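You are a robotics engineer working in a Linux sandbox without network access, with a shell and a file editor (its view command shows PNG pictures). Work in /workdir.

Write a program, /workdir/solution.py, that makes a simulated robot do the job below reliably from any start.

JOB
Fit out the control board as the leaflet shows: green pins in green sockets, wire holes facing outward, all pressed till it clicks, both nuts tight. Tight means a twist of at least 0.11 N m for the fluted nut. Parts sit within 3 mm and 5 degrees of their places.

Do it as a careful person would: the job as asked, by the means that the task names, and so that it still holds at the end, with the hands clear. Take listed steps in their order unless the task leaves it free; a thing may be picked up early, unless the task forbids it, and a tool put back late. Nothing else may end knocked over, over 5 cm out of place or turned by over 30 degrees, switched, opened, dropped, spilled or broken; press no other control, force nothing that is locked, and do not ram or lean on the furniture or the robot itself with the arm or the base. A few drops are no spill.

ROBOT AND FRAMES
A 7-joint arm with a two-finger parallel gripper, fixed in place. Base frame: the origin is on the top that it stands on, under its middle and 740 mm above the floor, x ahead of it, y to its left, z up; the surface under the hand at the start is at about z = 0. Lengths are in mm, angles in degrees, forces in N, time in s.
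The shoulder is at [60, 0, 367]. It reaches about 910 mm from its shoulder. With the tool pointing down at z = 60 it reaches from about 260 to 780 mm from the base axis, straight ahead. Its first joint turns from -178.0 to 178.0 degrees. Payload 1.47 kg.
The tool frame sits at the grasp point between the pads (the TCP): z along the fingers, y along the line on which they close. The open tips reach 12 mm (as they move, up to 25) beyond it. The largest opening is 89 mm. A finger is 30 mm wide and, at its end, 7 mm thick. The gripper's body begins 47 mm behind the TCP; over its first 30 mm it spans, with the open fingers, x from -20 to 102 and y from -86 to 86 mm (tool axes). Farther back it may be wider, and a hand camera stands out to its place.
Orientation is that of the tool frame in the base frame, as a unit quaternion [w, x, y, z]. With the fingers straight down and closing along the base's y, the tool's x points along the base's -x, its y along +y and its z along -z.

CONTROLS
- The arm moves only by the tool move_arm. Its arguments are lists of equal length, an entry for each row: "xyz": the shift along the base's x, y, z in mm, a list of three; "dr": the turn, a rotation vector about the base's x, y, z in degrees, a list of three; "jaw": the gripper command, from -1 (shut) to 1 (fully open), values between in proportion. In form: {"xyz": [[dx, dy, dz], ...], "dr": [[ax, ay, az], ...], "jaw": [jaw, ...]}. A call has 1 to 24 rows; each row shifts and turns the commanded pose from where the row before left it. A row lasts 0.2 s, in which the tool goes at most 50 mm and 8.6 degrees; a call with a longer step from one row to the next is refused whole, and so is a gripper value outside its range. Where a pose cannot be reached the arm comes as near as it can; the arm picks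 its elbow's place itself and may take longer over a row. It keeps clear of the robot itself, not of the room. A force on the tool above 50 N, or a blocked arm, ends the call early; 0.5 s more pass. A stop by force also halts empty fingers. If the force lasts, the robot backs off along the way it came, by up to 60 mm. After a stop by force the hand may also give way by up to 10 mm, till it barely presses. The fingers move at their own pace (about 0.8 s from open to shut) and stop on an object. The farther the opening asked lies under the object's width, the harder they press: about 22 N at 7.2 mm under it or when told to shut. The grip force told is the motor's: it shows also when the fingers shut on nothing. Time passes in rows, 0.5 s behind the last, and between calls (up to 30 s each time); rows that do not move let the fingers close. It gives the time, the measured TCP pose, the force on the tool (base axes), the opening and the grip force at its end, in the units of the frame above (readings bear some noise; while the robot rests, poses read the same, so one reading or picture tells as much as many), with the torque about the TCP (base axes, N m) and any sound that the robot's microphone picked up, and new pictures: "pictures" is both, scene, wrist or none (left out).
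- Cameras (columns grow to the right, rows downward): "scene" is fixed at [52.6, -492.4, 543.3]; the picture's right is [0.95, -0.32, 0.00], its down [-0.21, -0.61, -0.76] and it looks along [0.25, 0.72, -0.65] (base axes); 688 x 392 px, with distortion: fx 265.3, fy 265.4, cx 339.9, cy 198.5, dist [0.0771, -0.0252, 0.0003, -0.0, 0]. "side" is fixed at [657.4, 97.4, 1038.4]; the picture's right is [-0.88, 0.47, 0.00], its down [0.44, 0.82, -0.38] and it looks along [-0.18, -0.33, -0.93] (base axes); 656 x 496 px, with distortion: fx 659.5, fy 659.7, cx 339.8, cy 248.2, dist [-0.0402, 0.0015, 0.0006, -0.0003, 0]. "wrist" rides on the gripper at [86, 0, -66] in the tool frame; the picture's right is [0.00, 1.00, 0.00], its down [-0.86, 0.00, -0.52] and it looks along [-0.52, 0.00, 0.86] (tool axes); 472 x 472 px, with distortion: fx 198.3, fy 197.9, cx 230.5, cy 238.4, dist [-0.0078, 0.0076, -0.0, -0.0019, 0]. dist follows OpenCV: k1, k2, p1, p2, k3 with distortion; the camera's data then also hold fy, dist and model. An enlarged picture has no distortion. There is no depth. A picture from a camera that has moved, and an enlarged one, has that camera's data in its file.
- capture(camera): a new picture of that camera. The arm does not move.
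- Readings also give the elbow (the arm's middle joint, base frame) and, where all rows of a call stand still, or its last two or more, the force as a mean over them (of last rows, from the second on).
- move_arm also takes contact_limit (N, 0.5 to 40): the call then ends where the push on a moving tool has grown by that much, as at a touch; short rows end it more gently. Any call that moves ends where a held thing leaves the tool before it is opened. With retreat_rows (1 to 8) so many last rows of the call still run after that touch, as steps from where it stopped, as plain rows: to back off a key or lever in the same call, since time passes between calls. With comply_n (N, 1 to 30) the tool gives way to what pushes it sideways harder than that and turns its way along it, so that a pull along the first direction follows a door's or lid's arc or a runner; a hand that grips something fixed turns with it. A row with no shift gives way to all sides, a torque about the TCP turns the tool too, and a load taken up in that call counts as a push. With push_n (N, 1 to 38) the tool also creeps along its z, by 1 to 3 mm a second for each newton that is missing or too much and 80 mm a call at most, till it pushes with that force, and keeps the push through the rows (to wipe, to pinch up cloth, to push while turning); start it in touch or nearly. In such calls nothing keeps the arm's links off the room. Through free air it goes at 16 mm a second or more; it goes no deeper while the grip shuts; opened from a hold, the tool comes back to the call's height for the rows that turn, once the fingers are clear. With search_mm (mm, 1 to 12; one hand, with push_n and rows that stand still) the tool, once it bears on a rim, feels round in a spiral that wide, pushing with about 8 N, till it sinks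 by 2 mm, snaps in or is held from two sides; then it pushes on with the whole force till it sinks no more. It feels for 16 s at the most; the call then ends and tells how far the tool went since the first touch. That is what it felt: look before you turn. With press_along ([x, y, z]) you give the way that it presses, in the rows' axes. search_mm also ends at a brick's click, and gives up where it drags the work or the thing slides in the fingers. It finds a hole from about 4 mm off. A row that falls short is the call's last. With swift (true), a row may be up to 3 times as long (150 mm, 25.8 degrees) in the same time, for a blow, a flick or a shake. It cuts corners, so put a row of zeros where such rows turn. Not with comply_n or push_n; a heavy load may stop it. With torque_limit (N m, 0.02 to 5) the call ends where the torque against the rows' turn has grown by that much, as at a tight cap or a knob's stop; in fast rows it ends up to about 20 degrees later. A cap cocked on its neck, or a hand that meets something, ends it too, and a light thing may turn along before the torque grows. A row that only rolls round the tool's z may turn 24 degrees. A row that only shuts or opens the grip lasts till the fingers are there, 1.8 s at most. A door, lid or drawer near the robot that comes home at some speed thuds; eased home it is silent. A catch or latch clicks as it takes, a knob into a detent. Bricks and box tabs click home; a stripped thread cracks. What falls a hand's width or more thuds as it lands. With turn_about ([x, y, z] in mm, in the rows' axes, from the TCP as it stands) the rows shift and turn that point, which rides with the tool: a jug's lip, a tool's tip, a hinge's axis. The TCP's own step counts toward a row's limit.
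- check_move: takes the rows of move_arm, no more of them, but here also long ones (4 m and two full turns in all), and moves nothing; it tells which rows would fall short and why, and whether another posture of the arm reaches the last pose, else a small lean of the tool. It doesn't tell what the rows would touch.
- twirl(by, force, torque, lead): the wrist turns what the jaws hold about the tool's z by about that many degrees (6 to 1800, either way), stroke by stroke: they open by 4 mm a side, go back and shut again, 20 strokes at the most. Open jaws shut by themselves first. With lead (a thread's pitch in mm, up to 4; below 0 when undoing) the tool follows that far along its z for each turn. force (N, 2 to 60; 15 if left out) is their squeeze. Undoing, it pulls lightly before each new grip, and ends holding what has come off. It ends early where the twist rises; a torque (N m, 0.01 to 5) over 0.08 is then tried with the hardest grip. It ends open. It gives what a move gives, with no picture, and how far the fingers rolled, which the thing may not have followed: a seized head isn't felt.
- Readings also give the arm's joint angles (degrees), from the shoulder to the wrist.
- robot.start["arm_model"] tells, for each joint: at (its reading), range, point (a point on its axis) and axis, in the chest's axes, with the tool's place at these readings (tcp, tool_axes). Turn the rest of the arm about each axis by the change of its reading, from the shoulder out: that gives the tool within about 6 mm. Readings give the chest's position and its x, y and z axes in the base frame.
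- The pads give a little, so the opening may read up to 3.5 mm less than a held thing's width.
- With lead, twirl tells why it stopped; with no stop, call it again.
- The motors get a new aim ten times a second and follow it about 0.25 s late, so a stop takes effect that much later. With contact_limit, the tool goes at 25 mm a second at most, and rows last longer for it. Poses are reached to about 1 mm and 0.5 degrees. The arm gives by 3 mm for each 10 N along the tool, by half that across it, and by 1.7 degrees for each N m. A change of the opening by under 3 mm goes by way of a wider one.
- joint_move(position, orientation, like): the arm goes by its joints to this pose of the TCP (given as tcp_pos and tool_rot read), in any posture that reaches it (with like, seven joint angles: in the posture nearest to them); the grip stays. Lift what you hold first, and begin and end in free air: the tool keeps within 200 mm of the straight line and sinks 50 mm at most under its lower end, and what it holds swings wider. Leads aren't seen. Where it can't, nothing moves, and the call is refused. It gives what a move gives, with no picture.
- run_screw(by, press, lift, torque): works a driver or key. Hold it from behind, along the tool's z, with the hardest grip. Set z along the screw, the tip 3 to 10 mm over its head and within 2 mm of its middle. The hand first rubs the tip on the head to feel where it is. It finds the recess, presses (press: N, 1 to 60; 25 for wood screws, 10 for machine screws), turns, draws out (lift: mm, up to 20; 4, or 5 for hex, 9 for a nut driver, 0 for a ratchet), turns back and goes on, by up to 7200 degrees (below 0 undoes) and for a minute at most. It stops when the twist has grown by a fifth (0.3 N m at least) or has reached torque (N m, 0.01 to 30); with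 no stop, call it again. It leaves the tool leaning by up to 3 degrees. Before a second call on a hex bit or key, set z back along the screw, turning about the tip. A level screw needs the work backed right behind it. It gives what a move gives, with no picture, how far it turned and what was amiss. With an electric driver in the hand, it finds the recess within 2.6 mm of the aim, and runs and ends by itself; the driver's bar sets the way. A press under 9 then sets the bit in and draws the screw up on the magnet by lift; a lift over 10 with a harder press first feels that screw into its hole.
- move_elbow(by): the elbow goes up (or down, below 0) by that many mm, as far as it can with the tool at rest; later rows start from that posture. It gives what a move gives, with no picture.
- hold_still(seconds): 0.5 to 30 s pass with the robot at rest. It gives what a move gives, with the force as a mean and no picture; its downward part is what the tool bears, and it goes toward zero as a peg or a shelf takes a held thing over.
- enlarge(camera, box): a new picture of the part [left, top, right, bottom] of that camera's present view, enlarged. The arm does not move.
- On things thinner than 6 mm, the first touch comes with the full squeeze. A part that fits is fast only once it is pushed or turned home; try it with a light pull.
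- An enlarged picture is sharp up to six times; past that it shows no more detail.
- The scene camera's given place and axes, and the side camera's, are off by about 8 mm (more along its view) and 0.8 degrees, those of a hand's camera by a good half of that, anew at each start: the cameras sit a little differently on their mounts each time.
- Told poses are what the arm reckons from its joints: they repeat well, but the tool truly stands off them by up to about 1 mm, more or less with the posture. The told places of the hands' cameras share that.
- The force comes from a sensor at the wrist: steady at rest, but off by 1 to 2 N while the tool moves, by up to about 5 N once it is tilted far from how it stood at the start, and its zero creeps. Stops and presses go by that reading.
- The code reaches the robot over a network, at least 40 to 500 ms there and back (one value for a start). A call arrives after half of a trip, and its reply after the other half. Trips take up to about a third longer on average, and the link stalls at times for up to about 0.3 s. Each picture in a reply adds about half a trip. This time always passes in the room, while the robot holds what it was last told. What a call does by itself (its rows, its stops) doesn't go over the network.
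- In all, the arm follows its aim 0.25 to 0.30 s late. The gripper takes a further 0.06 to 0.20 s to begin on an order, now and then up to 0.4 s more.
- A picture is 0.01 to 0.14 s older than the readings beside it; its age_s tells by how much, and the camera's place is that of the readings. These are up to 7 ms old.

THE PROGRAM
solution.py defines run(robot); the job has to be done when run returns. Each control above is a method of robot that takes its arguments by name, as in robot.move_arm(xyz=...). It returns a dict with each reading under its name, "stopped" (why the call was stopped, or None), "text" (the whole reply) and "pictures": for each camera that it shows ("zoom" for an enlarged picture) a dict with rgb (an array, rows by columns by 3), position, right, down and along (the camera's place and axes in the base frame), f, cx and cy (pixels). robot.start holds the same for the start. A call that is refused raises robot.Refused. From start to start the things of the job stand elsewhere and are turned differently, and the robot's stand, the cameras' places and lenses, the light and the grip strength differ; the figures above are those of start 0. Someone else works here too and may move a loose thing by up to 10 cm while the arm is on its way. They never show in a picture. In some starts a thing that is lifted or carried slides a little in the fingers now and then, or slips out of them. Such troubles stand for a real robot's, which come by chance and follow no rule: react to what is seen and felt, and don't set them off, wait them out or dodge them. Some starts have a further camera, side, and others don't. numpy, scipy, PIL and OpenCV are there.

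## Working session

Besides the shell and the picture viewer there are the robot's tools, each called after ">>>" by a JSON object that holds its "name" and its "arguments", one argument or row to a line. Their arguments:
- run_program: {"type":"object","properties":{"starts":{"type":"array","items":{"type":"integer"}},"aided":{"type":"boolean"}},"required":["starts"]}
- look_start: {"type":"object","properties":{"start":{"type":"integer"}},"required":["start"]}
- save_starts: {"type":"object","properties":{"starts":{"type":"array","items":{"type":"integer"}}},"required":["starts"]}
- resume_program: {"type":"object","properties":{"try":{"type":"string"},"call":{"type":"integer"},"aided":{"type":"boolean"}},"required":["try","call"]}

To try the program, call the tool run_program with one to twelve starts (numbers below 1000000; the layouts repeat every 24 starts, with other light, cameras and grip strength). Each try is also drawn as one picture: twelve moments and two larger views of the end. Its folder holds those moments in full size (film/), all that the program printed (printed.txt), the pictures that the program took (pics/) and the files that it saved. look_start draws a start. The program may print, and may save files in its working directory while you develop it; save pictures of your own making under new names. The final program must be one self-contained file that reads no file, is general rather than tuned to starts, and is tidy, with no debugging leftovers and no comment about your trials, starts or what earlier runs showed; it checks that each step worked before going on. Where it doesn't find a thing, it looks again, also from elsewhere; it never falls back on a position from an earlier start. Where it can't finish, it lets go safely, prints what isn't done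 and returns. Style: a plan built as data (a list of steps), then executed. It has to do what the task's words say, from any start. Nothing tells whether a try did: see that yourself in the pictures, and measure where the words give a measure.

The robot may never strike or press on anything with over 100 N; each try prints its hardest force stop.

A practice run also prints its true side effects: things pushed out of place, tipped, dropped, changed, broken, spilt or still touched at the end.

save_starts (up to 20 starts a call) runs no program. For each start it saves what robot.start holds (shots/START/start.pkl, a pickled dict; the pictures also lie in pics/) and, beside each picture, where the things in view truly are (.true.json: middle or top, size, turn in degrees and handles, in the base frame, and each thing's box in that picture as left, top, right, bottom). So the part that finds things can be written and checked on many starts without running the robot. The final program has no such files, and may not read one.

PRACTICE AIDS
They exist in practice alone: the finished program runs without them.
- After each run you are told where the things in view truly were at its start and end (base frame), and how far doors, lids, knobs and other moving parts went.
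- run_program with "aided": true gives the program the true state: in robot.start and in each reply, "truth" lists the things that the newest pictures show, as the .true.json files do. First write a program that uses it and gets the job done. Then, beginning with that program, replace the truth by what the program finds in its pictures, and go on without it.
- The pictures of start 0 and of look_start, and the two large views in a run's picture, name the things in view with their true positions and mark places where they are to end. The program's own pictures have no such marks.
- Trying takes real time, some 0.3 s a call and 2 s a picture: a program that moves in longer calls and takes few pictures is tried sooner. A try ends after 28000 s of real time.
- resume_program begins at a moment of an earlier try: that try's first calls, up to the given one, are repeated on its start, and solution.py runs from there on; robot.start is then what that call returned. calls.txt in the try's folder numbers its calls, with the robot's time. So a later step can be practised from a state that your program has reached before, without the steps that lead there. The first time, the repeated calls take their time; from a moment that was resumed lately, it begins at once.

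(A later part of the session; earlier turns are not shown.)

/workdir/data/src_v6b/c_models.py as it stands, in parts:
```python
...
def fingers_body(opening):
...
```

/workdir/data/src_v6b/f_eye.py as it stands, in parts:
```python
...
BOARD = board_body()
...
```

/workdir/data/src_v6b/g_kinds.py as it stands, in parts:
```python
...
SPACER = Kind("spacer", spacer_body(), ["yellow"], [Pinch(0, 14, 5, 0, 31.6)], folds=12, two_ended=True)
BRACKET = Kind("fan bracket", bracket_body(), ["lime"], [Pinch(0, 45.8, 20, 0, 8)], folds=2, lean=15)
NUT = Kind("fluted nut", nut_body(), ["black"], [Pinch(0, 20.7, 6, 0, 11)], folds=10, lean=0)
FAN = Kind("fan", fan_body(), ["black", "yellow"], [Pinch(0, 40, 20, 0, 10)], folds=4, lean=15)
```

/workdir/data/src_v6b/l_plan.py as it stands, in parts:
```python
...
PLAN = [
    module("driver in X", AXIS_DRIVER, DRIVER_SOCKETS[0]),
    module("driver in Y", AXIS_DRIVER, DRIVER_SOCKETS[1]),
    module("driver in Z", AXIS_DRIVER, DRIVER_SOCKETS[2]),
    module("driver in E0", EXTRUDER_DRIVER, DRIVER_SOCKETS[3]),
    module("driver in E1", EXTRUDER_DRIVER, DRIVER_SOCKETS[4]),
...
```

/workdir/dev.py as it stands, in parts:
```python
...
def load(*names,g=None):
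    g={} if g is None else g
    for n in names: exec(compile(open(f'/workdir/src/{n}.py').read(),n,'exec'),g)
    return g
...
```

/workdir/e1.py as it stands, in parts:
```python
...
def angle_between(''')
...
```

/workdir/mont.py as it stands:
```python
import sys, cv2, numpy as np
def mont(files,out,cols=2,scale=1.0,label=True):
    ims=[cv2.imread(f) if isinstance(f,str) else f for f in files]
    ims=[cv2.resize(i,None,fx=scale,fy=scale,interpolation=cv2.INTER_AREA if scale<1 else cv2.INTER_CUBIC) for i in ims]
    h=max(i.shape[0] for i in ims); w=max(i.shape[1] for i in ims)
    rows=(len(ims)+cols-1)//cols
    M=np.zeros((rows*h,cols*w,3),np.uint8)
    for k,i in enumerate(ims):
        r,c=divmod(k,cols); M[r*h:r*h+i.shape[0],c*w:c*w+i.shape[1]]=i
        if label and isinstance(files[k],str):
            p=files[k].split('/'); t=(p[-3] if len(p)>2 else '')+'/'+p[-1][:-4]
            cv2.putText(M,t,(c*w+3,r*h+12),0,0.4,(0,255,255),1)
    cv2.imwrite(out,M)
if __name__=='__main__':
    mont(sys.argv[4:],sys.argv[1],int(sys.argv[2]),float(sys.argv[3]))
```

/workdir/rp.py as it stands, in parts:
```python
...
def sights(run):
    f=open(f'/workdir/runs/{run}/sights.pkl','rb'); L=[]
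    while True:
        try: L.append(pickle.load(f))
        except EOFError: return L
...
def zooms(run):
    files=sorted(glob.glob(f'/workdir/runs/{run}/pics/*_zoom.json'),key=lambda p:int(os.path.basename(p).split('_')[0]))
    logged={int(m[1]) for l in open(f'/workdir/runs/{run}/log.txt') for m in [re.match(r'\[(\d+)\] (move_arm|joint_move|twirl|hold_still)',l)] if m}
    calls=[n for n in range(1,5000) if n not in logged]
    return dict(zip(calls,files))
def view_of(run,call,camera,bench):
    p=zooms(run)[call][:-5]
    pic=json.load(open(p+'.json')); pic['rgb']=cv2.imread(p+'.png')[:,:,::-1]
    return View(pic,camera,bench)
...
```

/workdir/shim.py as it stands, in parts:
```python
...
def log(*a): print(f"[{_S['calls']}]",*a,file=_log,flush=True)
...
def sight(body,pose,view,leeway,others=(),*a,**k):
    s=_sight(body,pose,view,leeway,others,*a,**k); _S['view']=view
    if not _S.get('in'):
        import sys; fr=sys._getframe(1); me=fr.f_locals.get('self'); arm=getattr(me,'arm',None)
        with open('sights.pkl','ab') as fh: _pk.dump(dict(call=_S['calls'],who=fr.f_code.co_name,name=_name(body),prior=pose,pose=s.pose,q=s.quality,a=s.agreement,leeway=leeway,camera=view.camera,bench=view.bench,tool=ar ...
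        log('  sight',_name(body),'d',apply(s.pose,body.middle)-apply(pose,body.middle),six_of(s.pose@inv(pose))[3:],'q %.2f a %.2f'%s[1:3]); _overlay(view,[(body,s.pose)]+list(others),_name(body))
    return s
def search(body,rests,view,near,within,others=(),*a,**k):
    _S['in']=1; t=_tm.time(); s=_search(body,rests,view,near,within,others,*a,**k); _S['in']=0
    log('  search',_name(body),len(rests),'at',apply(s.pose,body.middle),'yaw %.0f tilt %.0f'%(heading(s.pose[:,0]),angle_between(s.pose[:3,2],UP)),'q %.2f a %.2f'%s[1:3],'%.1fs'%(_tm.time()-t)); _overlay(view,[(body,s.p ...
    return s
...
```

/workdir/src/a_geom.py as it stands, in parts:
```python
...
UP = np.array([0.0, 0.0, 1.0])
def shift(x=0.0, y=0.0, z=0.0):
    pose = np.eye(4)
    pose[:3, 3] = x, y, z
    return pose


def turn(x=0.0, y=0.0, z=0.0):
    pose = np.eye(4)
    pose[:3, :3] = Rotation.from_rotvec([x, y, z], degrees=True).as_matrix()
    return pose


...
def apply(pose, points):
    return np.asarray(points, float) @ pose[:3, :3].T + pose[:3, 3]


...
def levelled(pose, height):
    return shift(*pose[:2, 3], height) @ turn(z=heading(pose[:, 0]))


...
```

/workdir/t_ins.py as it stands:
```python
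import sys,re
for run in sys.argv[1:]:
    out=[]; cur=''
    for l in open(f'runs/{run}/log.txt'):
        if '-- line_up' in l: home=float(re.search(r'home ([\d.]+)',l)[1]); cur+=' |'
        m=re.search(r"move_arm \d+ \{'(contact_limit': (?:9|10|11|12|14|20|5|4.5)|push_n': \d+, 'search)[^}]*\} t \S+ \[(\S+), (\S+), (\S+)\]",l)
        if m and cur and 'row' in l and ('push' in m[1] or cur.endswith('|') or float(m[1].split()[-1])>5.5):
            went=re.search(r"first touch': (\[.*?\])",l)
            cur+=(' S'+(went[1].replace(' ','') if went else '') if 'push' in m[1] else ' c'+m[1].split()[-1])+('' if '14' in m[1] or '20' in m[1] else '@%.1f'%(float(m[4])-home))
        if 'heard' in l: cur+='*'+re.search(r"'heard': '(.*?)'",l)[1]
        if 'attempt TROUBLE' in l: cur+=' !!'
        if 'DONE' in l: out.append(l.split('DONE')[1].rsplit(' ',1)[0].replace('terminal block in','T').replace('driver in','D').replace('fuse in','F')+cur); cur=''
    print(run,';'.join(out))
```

```bash
cd /workdir && cat > t_rel.py <<'E'
"""collects the final look of each line_up with truth -> data/rel.pkl"""
from rp import *
import sys
def true_board(L,est):
    b=[t for t in L if t['name']=='control board']
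    if not b: return None
    b=b[0]; B=shift(b['centre'][0],b['centre'][1],0.35)@turn(z=b['yaw'])
    pairs=[((0,0),b['centre'][:2],0.29)]; fitted=[]
    for st in PLAN[:13]:
        m=apply(st.seat,st.kind.body.middle); p=apply(B,m)
        for t in L:
            c=np.array(t['centre'])
            if norm((c-p)[:2])<2.5 and abs(c[2]-p[2])<2 and t['tilt']<2 and t['name']!='control board':
                fitted.append(st)
                if st.kind is not SPACER: pairs.append((m[:2],c[:2],0.33))
    def f(x):
        T=shift(x[0],x[1])@B@turn(z=x[2])
        return np.r_[x[2]/0.29,np.concatenate([(apply(T,[*m,0])[:2]-c)/s for m,c,s in pairs])]
    x=least_squares(f,np.zeros(3)).x
    return shift(x[0],x[1])@B@turn(z=x[2]),fitted
out=[]
for run in sys.argv[1:]:
    S=sights(run); lines=open(f'runs/{run}/log.txt').read().split('\n'); name=None; holds=[]
    for i,l in enumerate(lines):
        m=re.search(r'-- choose (.*?): at .* lean (\d+)/(\w+)',l)
        if m: name,lean=m[1],m[3]
        m=re.match(r'\[(\d+)\] -- check_hold .*TRUE .* d \[(.*?)\]',l)
        if m: holds.append((int(m[1]),np.array(m[2].split(),float),'SLID' in l))
        m=re.match(r'\[(\d+)\] -- line_up',l)
        if m and holds:
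            n,d,slid=holds[-1]
            sb=[s for s in S if s['name']=='BOARD' and s['call'] in (n+1,)]
            if not sb or not os.path.exists(f'runs/{run}/s{n:04d}.pkl'): continue
            T=pickle.load(open(f'runs/{run}/s{n:04d}.pkl','rb')).get('truth')
            if not T: continue
            L=T if isinstance(T,list) else T['things']; tb=true_board(L,sb[0]['pose'])
            if tb is None: continue
            hover=[s for s in S if s['name']=='BOARD' and s['call']==holds[-2][0]+1]
            out.append(dict(run=run,call=n+1,name=name,lean=lean,d=d,slid=slid,s=sb[0],hover=hover[0] if hover else None,B=tb[0],fitted=[x.name for x in tb[1]]))
pickle.dump(out,open('data/rel.pkl','wb')); print(len(out))
E
python3 t_rel.py 021_start5 021_start6 021_start7 021_start8 022_start10 022_start11 022_start8 022_start9 028_start0 028_start1 028_start2 028_start3 029_start26 029_start28 029_start30 029_start32
cat > t_rel2.py <<'E'
from rp import *
import sys
from multiprocessing import Pool
R=pickle.load(open('data/rel.pkl','rb')); P={s.name:s for s in PLAN}
OPT=eval(sys.argv[1])
def one(r):
    s=r['s']; st=P.get(r['name'])
    if st is None or st.kind in (BRACKET,FAN,NUT): return None
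    try: view=view_of(r['run'],r['call'],s['camera'],s['bench'])
    except Exception as e: return None
    others=[(fingers_body(s['opening']),s['tool'])]+[(P[n].kind.body,s['pose']@P[n].seat) for n in r['fitted']]+[(st.kind.body,s['pose']@shift(z=st.rise+7)@st.seat)]
    m=apply(st.seat,[0,0,st.rise]); true=apply(r['B'],m); ray=true-s['camera'][:3,3]; u=np.r_[ray[:2]/norm(ray[:2]),0]; v=np.cross(UP,u)
    row=[angle_between(ray,-UP),r['d']@u,r['d']@v,r['d'][2]]
    for lee in OPT:
        f=sight(BOARD,levelled(s['pose'],0.35),view,lee,others,2)
        e=apply(f.pose,m)-true; row+=[(e+r['d'])@u,(e+r['d'])@v,e[2],f.quality]
    return r['run'],r['call'],r['name'],r['slid'],np.array(row)
if __name__=='__main__':
    res=[x for x in Pool(2).map(one,R) if x]
    pickle.dump(res,open('data/rel2.pkl','wb'))
    A=np.array([x[4] for x in res if not x[3]])
    for lo,hi in ((0,35),(35,50),(50,90)):
        a=A[(A[:,0]>=lo)&(A[:,0]<hi)]
        print(lo,hi,len(a),'mean',a.mean(0)[1:],'\n        sd',a.std(0)[1:])
E
time python3 t_rel2.py "[[2,2,.04,.1,.1,.7],[2,2,.5,.1,.1,.7],[2,2,1.5,.1,.1,.7]]"
```

```text
306multiprocessing.pool.RemoteTraceback: 
"""
Traceback (most recent call last):
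  File "/workdir/t_rel2.py", line 11, in one
    others=[(fingers_body(s['opening']),s['tool'])]+[(P[n].kind.body,s['pose']@P[n].seat) for n in r['fitted']]+[(st.kind.body,s['pose']@shift(z=st.rise+7)@st.seat)]
             ~~~~~~~~~~~~^^^^^^^^^^^^^^
  File "c_models.py", line 106, in fingers_body
  File "c_models.py", line 101, in plate
  File "c_models.py", line 91, in tip_reach
TypeError: unsupported operand type(s) for /: 'NoneType' and 'int'
"""

The above exception was the direct cause of the following exception:

Traceback (most recent call last):
  File "/workdir/t_rel2.py", line 19, in <module>
    res=[x for x in Pool(2).map(one,R) if x]
                    ~~~~~~~~~~~^^^^^^^
TypeError: unsupported operand type(s) for /: 'NoneType' and 'int'

real	1m10.131s
user	2m17.970s
sys	0m0.458s
```

```bash
cd /workdir && python3 - <<'E'
s=open('t_rel.py').read()
s=s.replace("        m=re.search(r'-- choose","        m=re.search(r'\\] w ([\\d.]+) ',l)\n        if m: opening=float(m[1])\n        m=re.search(r'-- choose")
s=s.replace("T=pickle.load(open(f'runs/{run}/s{n:04d}.pkl','rb')).get('truth')","D=pickle.load(open(f'runs/{run}/s{n:04d}.pkl','rb')); T=D.get('truth'); sb[0]['tool']=D['tool']; sb[0]['opening']=opening")
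open('t_rel.py','w').write(s)
E
python3 t_rel.py 021_start5 021_start6 021_start7 021_start8 022_start10 022_start11 022_start8 022_start9 028_start0 028_start1 028_start2 028_start3 029_start26 029_start28 029_start30 029_start32
export OMP_NUM_THREADS=1 OPENBLAS_NUM_THREADS=1; time python3 t_rel2.py "[[2,2,.04,.1,.1,.7],[2,2,.5,.1,.1,.7],[2,2,1.5,.1,.1,.7]]"
```

```text
306
0 35 10 mean [ 0.08 -0.28 -0.44  0.02  0.1  -0.05  0.64  0.12  0.06 -0.35  0.69  0.13  0.05 -0.39  0.69] 
        sd [0.98 0.74 0.66 0.52 0.41 0.06 0.11 0.58 0.4  0.4  0.06 0.59 0.4  0.44 0.06]
35 50 152 mean [ 0.08  0.08 -0.37  0.1   0.11 -0.03  0.66  0.22  0.09 -0.24  0.7   0.23  0.09 -0.26  0.7 ] 
        sd [0.99 0.81 0.36 0.58 0.5  0.07 0.09 0.71 0.5  0.46 0.06 0.72 0.5  0.5  0.05]
50 90 75 mean [-1.2   0.48  0.03 -0.74  0.19 -0.    0.65 -0.68  0.13 -0.06  0.69 -0.65  0.12 -0.07  0.69] 
        sd [2.23 0.95 0.8  2.01 0.53 0.08 0.08 2.12 0.47 0.41 0.05 2.17 0.47 0.47 0.04]
real	0m58.219s
user	1m52.097s
sys	0m0.911s
```

```bash
cd /workdir && cat > tmp/a.py <<'E'
import pickle,numpy as np
np.set_printoptions(suppress=True,linewidth=200,precision=1)
res=pickle.load(open('/workdir/data/rel2.pkl','rb'))
for run,call,name,slid,row in res:
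    if (row[0]>50 or row[0]<35 or abs(row[4])>1.3) : print(run[:3],run[9:],call,name[:4],name[-3:],'S' if slid else '','%.0f'%row[0],'d',row[1:4],'fix',row[4:6],'free',row[8:11])
E
python3 tmp/a.py
```

```text
021 5 508 fuse 15A  66 d [-0.7  1.7 -0.7] fix [-0.7  0.1] free [-0.9  0.2  0.2]
021 5 518 fuse 15A  65 d [-0.3  1.2  0.1] fix [-0.3 -0.2] free [-0.5 -0.2  0.1]
021 5 531 fuse 15A  66 d [-0.2  1.4  0.1] fix [-0.5 -0.1] free [-0.6 -0.1  0.1]
021 5 604 fuse 10A  66 d [ 0.2  0.9 -0.6] fix [ 0.2 -0.7] free [-0.  -0.7  0.4]
021 6 292 driv n Z  61 d [-1.6 -0.9 -0.4] fix [ 0.7 -0.3] free [ 0.3 -0.3  0.3]
021 6 525 fuse 15A  67 d [-0.  -0.5 -0.5] fix [0.6 0.4] free [0.5 0.4 0.2]
021 6 597 fuse 10A  67 d [ 0.1 -0.1 -0.3] fix [0.8 0.9] free [0.6 0.9 0.2]
021 6 706 firs cer  50 d [-0.1  0.2 -0. ] fix [-0.2  0.4] free [-0.   0.4 -0.3]
021 7 221 driv n Y  16 d [ 1.1  0.3 -1.7] fix [-0.2  0.8] free [-0.2  0.8  0.1]
021 7 552 fuse 15A  68 d [-0.3 -1.1 -0.1] fix [-0.9 -0.1] free [-0.8 -0.1 -0.2]
021 7 626 fuse 10A  68 d [-0.4 -0.3 -0.3] fix [-0.8  0.5] free [-0.6  0.5 -0.2]
021 8 371 term BED  33 d [-1.  -1.3  0.2] fix [-0.6 -0.2] free [-0.5 -0.2 -0.5]
021 8 411 term HOT  32 d [-0.4 -1.  -0.8] fix [-0.2  0.1] free [ 0.1 -0.2 -0.7]
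021 8 487 fuse 15A  65 d [-0.9 -0.3 -0.1] fix [-0.3  0.4] free [ 0.1  0.3 -0.4]
021 8 498 fuse 15A  65 d [-0.4 -0.6  0.3] fix [0.2 0.3] free [ 0.4  0.2 -0.3]
021 8 509 fuse 15A  65 d [-0.8 -0.6 -0. ] fix [-0.2  0.2] free [ 0.1  0.  -0.4]
022 10 278 driv  E0  41 d [-2.2 -1.2 -0.2] fix [-1.7  0.2] free [-1.9  0.2  0.3]
022 10 356 driv  E1  15 d [-0.8 -0.7 -0.5] fix [-0.3 -0.4] free [-0.3 -0.4  0.2]
022 10 536 fuse 15A  65 d [-1. -0. -1.] fix [1.2 0. ] free [0.6 0.1 0.7]
022 10 617 fuse 10A  66 d [-1.1 -0.5 -0.8] fix [ 0.3 -0.3] free [ 0.1 -0.2  0.2]
022 11 273 driv n Z  59 d [-0.8  1.7 -0.6] fix [-0.3  0.1] free [-0.4  0.1  0.1]
022 11 590 fuse 15A  58 d [-0.2 -0.5 -0. ] fix [-0.  -0.5] free [-0.  -0.5 -0. ]
022 11 659 fuse 10A  59 d [ 0.3  0.2 -0.4] fix [0.4 0.1] free [0.3 0.1 0.1]
022 11 794 seco cer  20 d [ 0.2 -0.1  0.2] fix [0.2 0.3] free [ 0.2  0.3 -0. ]
022 8 391 term  IN  42 d [ 1.4 -1.1 -0.3] fix [ 1.6 -0.2] free [ 2.1 -0.4 -0.9]
022 8 435 term BED  33 d [ 0.8 -0.6 -0.2] fix [1.  0.6] free [ 1.4  0.5 -1.1]
022 8 478 term HOT S 30 d [ 1.1 -1.  -1.4] fix [0.8 0.5] free [ 1.5  0.2 -1.1]
022 8 556 fuse 15A  65 d [-1.  -0.2  0.3] fix [-0.1  0.7] free [ 0.3  0.6 -0.5]
022 8 630 fuse 10A  65 d [-0.9 -0.1 -0.1] fix [-0.3  0.5] free [ 0.3  0.3 -0.6]
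022 8 786 firs cer  23 d [ 0.2 -0.5 -0.1] fix [-0.1  0.5] free [ 0.1  0.4 -0.8]
022 8 871 seco cer  63 d [-2.5 -0.8  0.3] fix [-2.1  0.3] free [-1.6  0.3 -0.3]
022 9 536 fuse 15A  61 d [-1.6  0.3  0.3] fix [-0.4  0.1] free [-0.2  0.  -0.3]
022 9 599 fuse 10A  60 d [-0.8 -0.3 -0.2] fix [ 0.1 -0.1] free [ 0.2 -0.1 -0.3]
022 9 714 seco cer  64 d [-1.2 -0.2  0.4] fix [-0.7  0.5] free [-1.1  0.4  0.4]
028 0 668 term BED  13 d [-1.7 -0.2  0.5] fix [-0.7 -0. ] free [-0.7  0.1 -0.4]
028 0 711 term HOT  27 d [ 1.  -0.  -0.8] fix [ 0.6 -0.2] free [ 0.6 -0.2 -0.3]
028 0 786 fuse 15A  66 d [ 0.5 -0.4 -0.5] fix [ 0.6 -0.7] free [ 0.5 -0.6  0.1]
028 0 858 fuse 10A  65 d [ 1.4  0.4 -1. ] fix [1.3 0.1] free [1.2 0.1 0. ]
028 0 974 seco cer  64 d [-3.3  0.1 -0.1] fix [-3.1 -0.4] free [-3.5 -0.5  0.5]
028 1 283 driv n Z  50 d [ 0.9  1.  -0.2] fix [0.  0.4] free [ 0.3  0.4 -0.3]
028 1 528 fuse 15A  67 d [ 0.7 -0.1 -0.3] fix [0.4 0.5] free [ 0.6  0.4 -0.3]
028 1 605 fuse 10A  67 d [ 0.1 -0.7 -0.3] fix [-0.1 -0.2] free [ 0.1 -0.3 -0.3]
028 1 647 radi ule  55 d [ 1.1  0.1 -0.3] fix [0.5 0.7] free [ 0.7  0.7 -0.2]
028 2 256 driv n Y  39 d [-1.7  0.2  0.2] fix [-1.4 -0.1] free [-1.3 -0.1 -0.2]
028 2 291 driv n Z  64 d [0.1 2.1 0.3] fix [0.1 0.8] free [ 0.4  0.8 -0.3]
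028 2 375 term  IN S 27 d [ 0.2  0.6 -1.2] fix [0.8 0.3] free [ 1.   0.2 -0.3]
028 2 610 fuse 15A S 61 d [-0.7  2.1  0.4] fix [-0.9  0.8] free [-0.   0.5 -0.7]
028 2 750 fuse 10A  64 d [-0.8  2.3  0.7] fix [-0.6  0.9] free [ 0.   0.7 -0.6]
028 2 951 seco cer  53 d [-5.8  0.7  1.1] fix [-4.9 -0.4] free [-5.  -0.4  0.1]
028 2 972 seco cer  53 d [-5.6  1.   1.7] fix [-4.9 -0.4] free [-5.  -0.4  0.1]
028 2 992 seco cer  53 d [-5.1  1.3  1.5] fix [-4.3  0. ] free [-4.3  0.   0. ]
028 2 1044 seco cer S 55 d [-4.9  0.3  1.6] fix [-4.  -0.7] free [-4.1 -0.7  0.2]
028 2 1066 seco cer  55 d [-5.7 -0.2  1. ] fix [-4.6 -1.1] free [-4.8 -1.2  0.2]
028 2 1086 seco cer S 54 d [-5.4  0.6  1. ] fix [-4.4 -0.2] free [-4.7 -0.2  0.4]
028 2 1139 seco cer  52 d [-4.   2.1  1.5] fix [-3.5  0.4] free [-3.7  0.3  0.2]
028 2 1159 seco cer  52 d [-3.7  1.7  0.9] fix [-3.4  0. ] free [-3.6 -0.   0.2]
028 2 1180 seco cer  52 d [-4.   1.9  0.9] fix [-3.6  0.3] free [-3.9  0.3  0.3]
028 2 1234 seco cer  53 d [-5.   1.2  1.4] fix [-4.3 -0.2] free [-4.3 -0.2  0.1]
028 2 1256 seco cer  53 d [-4.7  1.3  1.2] fix [-3.9 -0.1] free [-4.  -0.1  0.1]
028 2 1277 seco cer  52 d [-5.1  1.4  1.5] fix [-4.2  0.1] free [-4.4  0.1  0.3]
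028 2 1330 seco cer  54 d [-5.8  0.3  1.4] fix [-5.  -0.5] free [-5.2 -0.6  0.2]
028 2 1349 seco cer  53 d [-5.2  0.4  1.3] fix [-4.6 -0.5] free [-4.6 -0.5  0. ]
028 2 1369 seco cer  53 d [-5.3  0.1  1.1] fix [-4.4 -0.8] free [-4.5 -0.8  0.1]
028 2 1422 seco cer  52 d [-4.2  2.4  1.3] fix [-3.8  0.5] free [-4.1  0.4  0.2]
028 2 1443 seco cer  52 d [-4.9  3.   1.7] fix [-4.4  1.3] free [-4.6  1.2  0.1]
028 2 1463 seco cer  52 d [-4.2  2.2  0.8] fix [-3.7  0.7] free [-4.   0.7  0.2]
028 2 1586 seco cer  66 d [-1.8  1.1  0.2] fix [-1.   0.5] free [-1.3  0.4  0.4]
028 3 668 fuse 15A S 62 d [-0.  -0.4 -0.5] fix [-0.3 -0.2] free [-0.2 -0.2 -0.1]
028 3 744 fuse 10A  67 d [ 0.3  0.3 -0.6] fix [0.6 0.2] free [ 0.9  0.2 -0.3]
029 26 274 driv n Z  62 d [ 0.3  0.  -0.3] fix [1.  0.5] free [ 1.1  0.5 -0.1]
029 26 358 term  IN S 29 d [ 0.8  0.1 -0.6] fix [-0.3  0.1] free [-0.1  0.1 -0.3]
029 26 398 term BED S 67 d [-1.5  0.3  0.1] fix [-1.1 -0.6] free [-1.1 -0.6  0. ]
029 26 498 fuse 15A  68 d [-0.5 -0.  -0.1] fix [0.6 0.2] free [ 0.6  0.2 -0.1]
029 26 602 fuse 10A  68 d [-0.4 -0.4 -0.5] fix [ 0.9 -0. ] free [ 0.9 -0.   0. ]
029 26 854 fuse 15A  68 d [ 0.2 -0.3 -0.3] fix [ 1.3 -0. ] free [ 1.3 -0.  -0.2]
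029 26 1026 fuse 10A  68 d [-0.8 -0.3 -0.2] fix [0.4 0.3] free [ 0.5  0.3 -0.1]
029 26 1252 fuse 15A  70 d [ 0.7  1.1 -0.7] fix [1.6 0.1] free [ 1.2 -0.   0.2]
029 26 1376 fuse 10A  68 d [-0.5 -0.4 -0. ] fix [ 0.7 -0.1] free [ 0.7 -0.1  0. ]
029 26 1508 seco cer  53 d [-1.9 -0.4  0.1] fix [-1.4 -0.4] free [-1.5 -0.4  0.1]
029 28 467 term HOT  28 d [ 1.4  1.5 -1.2] fix [ 0.4 -0.5] free [ 0.4 -0.5 -0. ]
029 28 548 fuse 15A  66 d [-0.8  0.9 -1. ] fix [1.1 0.2] free [0.9 0.2 0.3]
029 28 688 fuse 15A  65 d [-0.5  1.3 -0.9] fix [1.5 0.7] free [1.2 0.8 0.4]
029 28 832 fuse 15A  65 d [-0.6  1.3 -0.5] fix [1.5 0.6] free [1.1 0.7 0.4]
029 28 950 fuse 15A  62 d [-1.4  0.8 -1.1] fix [0.6 0.1] free [0.5 0.1 0.1]
029 28 1097 fuse 15A  66 d [ 0.   1.1 -1.3] fix [2.  0.7] free [1.7 0.7 0.4]
029 28 1230 fuse 10A  66 d [-1.3  0.4 -1.4] fix [0.9 0.5] free [0.7 0.5 0.2]
029 28 1356 fuse 10A  66 d [-1.2  0.5 -1.4] fix [0.8 0.4] free [0.6 0.4 0.2]
029 30 326 driv n Z  61 d [ 0.8 -1.  -0.8] fix [ 1.8 -0.1] free [ 1.6 -0.2  0.2]
029 30 570 fuse 15A  67 d [-0.1 -0.4 -0.3] fix [-0.8  0.2] free [-0.5 -0.  -0.5]
029 30 644 fuse 10A  67 d [ 0.  -0.4  0.6] fix [0.2 0.1] free [ 0.6 -0.  -0.4]
029 30 721 firs cer  52 d [0.5 0.1 0. ] fix [ 0.  -0.1] free [ 0.2 -0.1 -0.3]
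029 32 255 driv n Y  39 d [ 3.1  0.2 -0.5] fix [1.6 0.6] free [ 2.3  0.7 -1.5]
029 32 376 term  IN  52 d [ 2.9  1.7 -0.1] fix [1.2 1.1] free [ 1.9  0.4 -1.2]
029 32 448 term BED  40 d [2.4 0.5 0.4] fix [1.4 0.7] free [ 2.2  0.2 -1.7]
029 32 567 fuse 15A  67 d [2.2 0.5 0.6] fix [-0.   1.1] free [ 1.   0.8 -0.9]
029 32 645 fuse 10A  66 d [ 2.1 -0.2  0.1] fix [0.5 0.1] free [ 2.2 -0.2 -1.4]
029 32 755 firs cer  51 d [ 3.8  0.3 -0.9] fix [1.2 0.7] free [ 2.6  0.2 -1.4]
029 32 799 seco cer  66 d [ 2.1  2.4 -1.3] fix [-0.8  2.4] free [ 0.9  1.7 -0.8]
```

```bash
cd /workdir && python3 t_ins.py 021_start5 021_start6 021_start7 021_start8 022_start10 022_start11 022_start8 022_start9 028_start0 028_start1 028_start2 028_start3 029_start26 029_start28 029_start30 029_start32 | python3 -c "
import sys
for l in sys.stdin:
    p=l.strip().split(';'); print(p[0].split()[0],' ;'.join(x for x in p if ' F 1' in x[:6]))
"; python3 - <<'E'
import cv2,sys
sys.path.insert(0,'/workdir')
from rp import *
z=zooms('029_start28')
a=cv2.imread(z[566][:-5]+'.png')[200:380,170:310]; b=cv2.imread(z[552][:-5]+'.png')[0:240,130:400]; c=cv2.imread(z[559][:-5]+'.png')[0:240,130:400]
g=lambda i:(255*(i/255.)**0.5).astype('uint8')
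mont([cv2.resize(g(a),None,fx=4,fy=4,interpolation=cv2.INTER_CUBIC),cv2.resize(g(b),None,fx=2.5,fy=2.5,interpolation=cv2.INTER_CUBIC)],'m.png',2)
E
```

```text
021_start5  F 15A !! | c9@3.1 | c9@3.4 | c9@3.1*snap ; F 10A | c9@5.1 S[-0.5,1.3,-4.3]@0.5*snap
021_start6  F 15A | c9@3.3 c14*snap ; F 10A | c9@2.9 c14*snap
021_start7  F 15A | c9@2.8 c14*snap ; F 10A | c9@3.8 c14*snap
021_start8 
022_start10  F 15A | c9@2.3 c14*snap ; F 10A | c9@3.6 c14*snap
022_start11  F 15A | c9@2.5 c14*snap ; F 10A | c9@2.7 c14*snap
022_start8  F 15A | c9@3.4 c14*snap ; F 10A | c9@4.3 c14*snap
022_start9  F 15A | c9@5.2 S[-0.3,0.6,-4.0]@1.1*snap ; F 10A | c9@5.6 S[-0.2,0.7,-3.9]@1.4*snap
028_start0  F 15A | c9@2.9*snap ; F 10A | c9@2.9 c14*snap
028_start1  F 15A | c9@3.4 c14*snap ; F 10A | c9@3.2*snap
028_start2  F 15A | c9@-0.3 c14 c20 !! | c9@4.8 c14*snap ; F 10A | c9@5.8 c14 c20 !! | c9@4.0 c14*snap
028_start3  F 15A !! !! !! | c9@3.4 c14*snap ; F 10A | c9@2.7 c14*snap
029_start26  F 15A | c9@3.7 c14*snap ; F 15A | c9@6.5 !! !! !! !! !! !!*pop !! | c9@3.3 c14*snap ; F 15A !! !! | c9@0.6 !! !! !! !! !!*pop !! !! | c9@3.4 c14*snap ; F 10A !! | c9@6.4*snap
029_start28  F 15A | c9@6.3 !! !! | c9@6.7 !! !! | c9@0.1 !! | c9@6.8 !! !! | c9@0.6 c14 c20 !! | c9@3.5 c14*snap ; F 10A | c9@6.2 !! | c9@0.6 c14 c20 !! | c9@3.3 c14*snap
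029_start30  F 15A | c9@3.1 c14*snap ; F 10A | c9@3.4 c14*snap
029_start32  F 15A | c9@3.8 c14*snap ; F 10A | c9@3.2*snap
```

View /workdir/m.png

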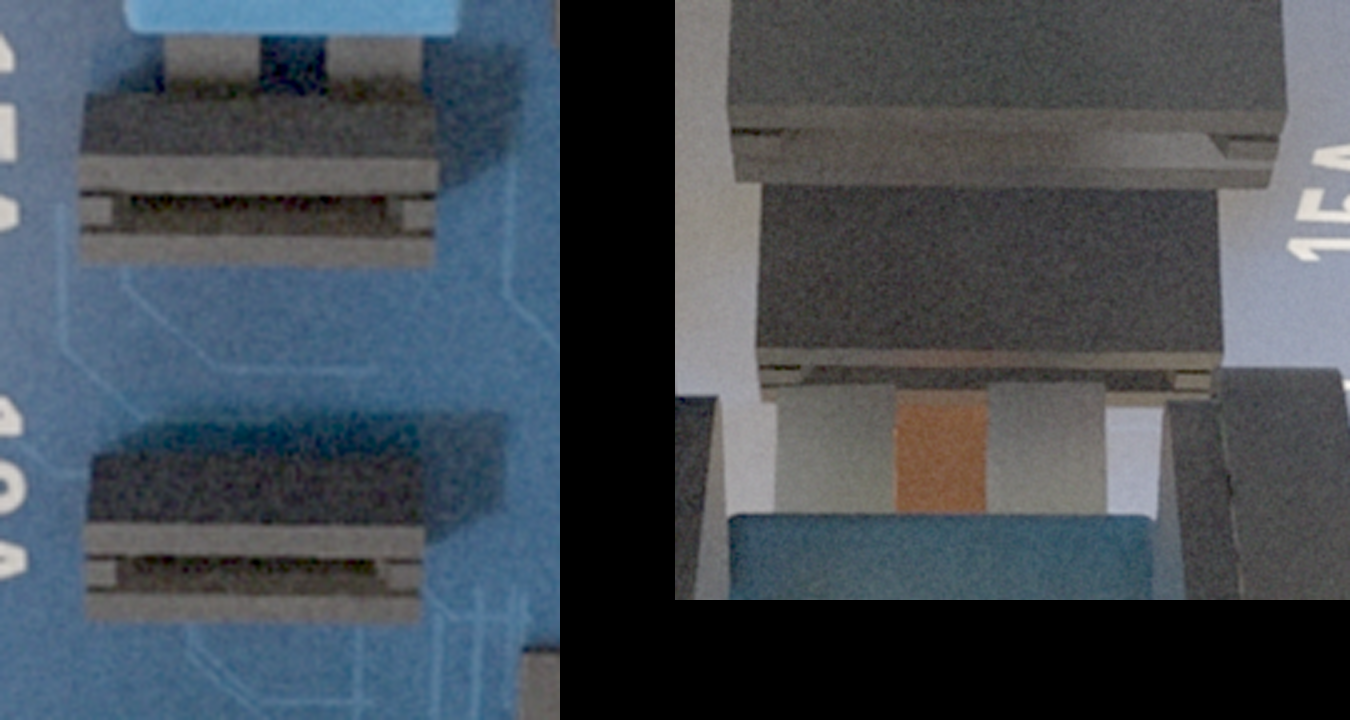

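```bash
cd /workdir && grep -E "^\[(54[6-9]|55[01]|68[6-9]|69[0-3]|83[0-7])\] move" runs/029_start28/log.txt | cut -c1-150; cat > tmp/a.py <<'E'
import re,sys,numpy as np,glob
np.set_printoptions(suppress=True,linewidth=200,precision=1)
rows=[]
for run in sorted(glob.glob('runs/02[1289]_*')):
    try: L=open(run+'/log.txt').read().split('\n')
    except: continue
    pos=None; wait=False
    for l in L:
        m=re.search(r'-- choose (.*?): at .* lean (\d+)/(\w+)',l)
        if m: name,lean=m[1],m[3]
        m=re.search(r'joint_move .* j (\[.*?\])',l)
        if m: J=m[1]
        m=re.search(r'move_arm .* t \S+ (\[.*?\]) F (\[.*?\])',l)
        if m:
            p=np.array(eval(m[1])); F=np.array(eval(m[2]))
            if wait: rows.append((run[5:],name,lean,p-pos,F,J,'heard' in l)); wait=False
            pos=p
        if '-- line_up' in l: wait=True
for r in rows:
    if 'fuse' in r[1]: print(*r)
for k in ('driver','terminal','fuse','spacer','nut'):
    a=np.array([r[3] for r in rows if k in r[1]]); print(k,len(a),a.mean(0),a.std(0))
E
python3 tmp/a.py
```

```text
[546] move_arm 17 {'contact_limit': 4} t 763.1 [425.3, -203.8, 63.2] F [0.0, -0.1, 0.3] w 18.9 27.4 j    
[549] move_arm 2 {'contact_limit': 4} t 765.2 [425.6, -204.7, 60.1] F [0.2, 0.1, -0.1] w 18.9 27.0 j    
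[550] move_arm 20 {'contact_limit': 9} t 768.0 [426.6, -204.4, 56.7] F [1.2, 0.1, 0.2] w 18.9 26.3 j  stopped in row 10: TOUCH  
[551] move_arm 1  t 768.9 [425.0, -204.6, 57.3] F [0.3, -0.3, 1.9] w 18.9 26.4 j    
[686] move_arm 17 {'contact_limit': 4} t 994.3 [425.2, -204.4, 65.2] F [0.4, 0.0, 0.4] w 19.1 26.1 j    
[689] move_arm 3 {'contact_limit': 4} t 996.6 [425.5, -203.6, 59.3] F [0.3, 0.2, 0.5] w 19.1 26.8 j    
[690] move_arm 2 {'contact_limit': 4} t 997.7 [425.1, -205.0, 59.2] F [0.5, 0.0, 0.2] w 19.1 26.4 j    
[691] move_arm 2 {'contact_limit': 4} t 998.9 [425.7, -205.1, 60.1] F [0.1, 0.0, 0.5] w 19.1 26.9 j    
[692] move_arm 20 {'contact_limit': 9} t 1001.8 [426.4, -204.8, 56.7] F [0.1, 0.0, 2.3] w 19.1 26.9 j  stopped in row 11: TOUCH  
[693] move_arm 1  t 1002.7 [426.5, -204.7, 56.7] F [0.4, 0.1, 2.2] w 19.1 27.1 j    
[830] move_arm 17 {'contact_limit': 4} t 1228.6 [425.9, -204.3, 64.3] F [0.4, -0.1, 0.6] w 18.9 27.0 j    
[833] move_arm 2 {'contact_limit': 4} t 1230.7 [425.0, -205.2, 60.7] F [0.2, 0.0, 0.5] w 18.9 27.0 j    
[834] move_arm 20 {'contact_limit': 9} t 1235.0 [426.0, -205.0, 51.3] F [1.1, -0.1, 2.2] w 18.9 27.1 j  stopped in row 18: TOUCH  
[835] move_arm 1  t 1236.0 [426.0, -204.5, 51.5] F [2.9, -0.5, 1.2] w 18.9 26.5 j    
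[837] move_arm 1  t 1237.3 [426.1, -204.3, 51.7] F [2.7, -0.1, 1.3] w 18.9 26.8 j    
021_start5 fuse in 15A 30 [-0.1 -0.1 -6.6] [-0.7 -0.3  0. ] [ -22   22  -16  150  137   57 -167] False
021_start5 fuse in 15A 30 [-0.1  0.3 -6.2] [-0.4  0.3 -0.6] [ -22   22  -16  150  137   57 -167] False
021_start5 fuse in 15A 30 [ 0.3  0.3 -6.2] [ 0.6 -0.7 -0.5] [ -22   22  -16  150  137   57 -167] False
021_start5 fuse in 10A 30 [-0.1  0.1 -4.3] [-0.5  0.5  0.9] [ -17   -3  -21  154  124   39 -153] False
021_start6 fuse in 15A 30 [-0.2  0.1 -6.3] [ 0.3 -0.1 -1.6] [ -32    5   -6  144  124   38 -150] False
021_start6 fuse in 10A 30 [-0.7 -0.2 -6.8] [ 0.1 -0.1 -0.5] [ -33    5   -6  144  124   38 -150] False
021_start7 fuse in 15A 30 [ 0.2  0.  -7.3] [ 0.8 -0.3  0.5] [-112   22   52  161  -47  -14  162] False
021_start7 fuse in 10A 30 [ 0.7 -0.1 -6.1] [ 0.5 -0.2  1.2] [ -20   20  -36  159  122   67 -169] False
021_start8 fuse in 15A 30 [ 0.4 -0.7 -5.3] [0.1 0.5 0.4] [ -24   -1  -16  151  129   37 -153] False
021_start8 fuse in 15A 30 [-0.1 -0.8 -5.1] [0.1 0.7 0.7] [ -24   -1  -16  151  129   37 -153] False
021_start8 fuse in 15A 30 [ 0.  -0.6 -5.6] [-0.2  0.5  0.7] [ -24   -1  -16  151  129   37 -153] False
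022_start10 fuse in 15A 30 [-0.3 -1.  -8. ] [ 0.6 -0.9 -2.1] [-37   5   5 152 111  12  47] False
022_start10 fuse in 10A 30 [-0.6 -0.5 -6.2] [ 1.  -0.8 -0.9] [-30   2  -4 156 109  14  46] False
022_start11 fuse in 15A 30 [ 1.2  0.3 -6.5] [ 0.6 -0.2  0.3] [  3  21 -28 132 -45  27 -67] False
022_start11 fuse in 10A 30 [ 1.  -0.2 -6.3] [ 0.2 -0.5 -0.4] [  3  23 -31 131 -44  24 -70] False
022_start8 fuse in 15A 30 [ 0.5 -0.1 -5.7] [0.4 0.4 0. ] [-85  26  54 150  24 -13 122] False
022_start8 fuse in 10A 30 [ 0.1 -1.  -5.1] [ 0.3 -0.2 -1.4] [-95  27  62 154  28 -16 116] False
022_start9 fuse in 15A 30 [-0.3  0.1 -5. ] [-0.3 -0.5 -0.1] [-85  26  54 142  44  -1  93] False
022_start9 fuse in 10A 30 [-0.2  0.2 -4. ] [0.9 0.2 0.9] [-92  25  59 145  50  -1  85] False
028_start0 fuse in 15A 30 [-0.3 -0.4 -6.1] [ 0.9  0.  -2.3] [-110   29   76  162   33  -18  107] False
028_start0 fuse in 10A 30 [ 0.  -0.3 -7.4] [ 0.3 -0.7 -2.4] [-32   4   2 154 109  14  47] False
028_start1 fuse in 15A 30 [-0.3 -0.1 -6. ] [-0.4 -1.8  0.6] [-94  27  58 146  41  -6  97] False
028_start1 fuse in 10A 30 [-0.2  0.  -6.1] [ 0.1 -1.3  0.2] [-101   26   63  148   46   -5   91] False
028_start2 fuse in 15A 30 [ 0.4  0.9 -9.5] [ 0.6 -0.1  1.2] [-19  33  83 158  60 -16  75] False
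028_start2 fuse in 15A 0 [ 0.7 -0.9 -4.9] [ 0.1 -0.2 -0.8] [ 67  11   0 139   0  30 150] False
028_start2 fuse in 10A 30 [ 0.3  0.4 -3. ] [ 0.5  0.9 -0.3] [-21  22  58 163 -44 -12 161] False
028_start2 fuse in 10A 0 [ 0.6 -0.1 -5.7] [ 0.7  0.4 -1. ] [ 65   8   1 144   0  29 148] False
028_start3 fuse in 15A 30 [-0.2 -0.1 -6.4] [-0.2 -0.5 -0.1] [-114   32   83  158   58  -16   80] False
028_start3 fuse in 10A 30 [-0.4 -0.1 -6.7] [-0.3 -1.1 -1.1] [-117   21   58  164  -43  -13  160] False
029_start26 fuse in 15A 30 [ 0.4 -0.3 -5. ] [ 0.3 -0.5 -1.1] [-11  21  52 162 -43 -14 163] False
029_start26 fuse in 10A 30 [ 1.   0.7 -2.7] [ 0.1 -0.1  1.5] [-19  20  53 164 -52 -14 166] False
029_start26 fuse in 15A 30 [ 0.3 -0.2 -6. ] [ 0.4  0.2 -0.4] [ -9  20  50 162 -43 -15 164] False
029_start26 fuse in 10A 30 [-0.6  0.8 -8.3] [0.2 1.2 0.9] [ 63   2   0 157 103  17  46] False
029_start26 fuse in 15A 30 [ 0.3  0.3 -6. ] [0.1 0.2 0.5] [ 80  36  -3 100  -9  72 -16] False
029_start26 fuse in 10A 30 [ 0.   0.7 -3.1] [0.4 0.1 1.9] [ 40   1  24 157 103  16  46] False
029_start28 fuse in 15A 30 [ 1.   0.3 -3.4] [1.2 0.1 0.2] [-114   34   82  159   55  -17   82] False
029_start28 fuse in 15A 30 [ 0.7  0.3 -3.4] [0.1 0.  2.3] [-114   34   82  159   53  -18   83] False
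029_start28 fuse in 15A 30 [ 1.   0.2 -9.4] [ 1.1 -0.1  2.2] [-113   30   81  159   54  -14   85] False
029_start28 fuse in 15A 30 [ 0.8  0.  -3. ] [0.2 0.2 2. ] [-112   30   81  158   51  -14   88] False
029_start28 fuse in 15A 30 [-1.3 -0.4 -9.4] [-0.3 -0.3  2.1] [-113   31   81  159   52  -15   86] False
029_start28 fuse in 15A 0 [ 0.  -0.4 -7.1] [-0.1  0.   1.1] [-23  11  -5 139   2  30 150] False
029_start28 fuse in 10A 30 [ 0.9 -0.4 -3.2] [1.7 0.1 0.8] [-113   21   53  163  -50  -14  166] False
029_start28 fuse in 10A 30 [-0.4 -0.1 -8.6] [-0.8 -0.1  1.6] [-112   20   52  164  -47  -15  164] False
029_start28 fuse in 10A 0 [ 0.  -0.3 -6.3] [0.3 0.2 1.1] [-27   8  -3 143   1  29 149] False
029_start30 fuse in 15A 30 [ 0.5 -0.6 -7. ] [ 0.3 -1.2  0.2] [-97  29  64 150  43 -11  97] False
029_start30 fuse in 10A 30 [ 0.1 -0.5 -6.9] [ 0.1 -1.5  1.1] [-104   29   70  152   49  -10   89] False
029_start32 fuse in 15A 30 [-0.1 -0.9 -6. ] [-0.6 -0.3  0.6] [-88  27  56 151  22 -14 122] False
029_start32 fuse in 10A 30 [ 0.7  0.  -6.3] [ 0.9 -0.1 -1.5] [-97  27  64 154  30 -15 113] False
driver 87 [ 0.  -0.1 -8.1] [0.7 0.6 1.8]
terminal 48 [-0.  -0.  -8.1] [0.6 0.5 2.5]
fuse 48 [ 0.2 -0.1 -5.9] [0.5 0.4 1.7]
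spacer 47 [ 0.   0.1 -9.6] [0.3 0.4 7.6]
nut 26 [ 0.   0.1 -3.4] [0.3 0.3 0.8]
```

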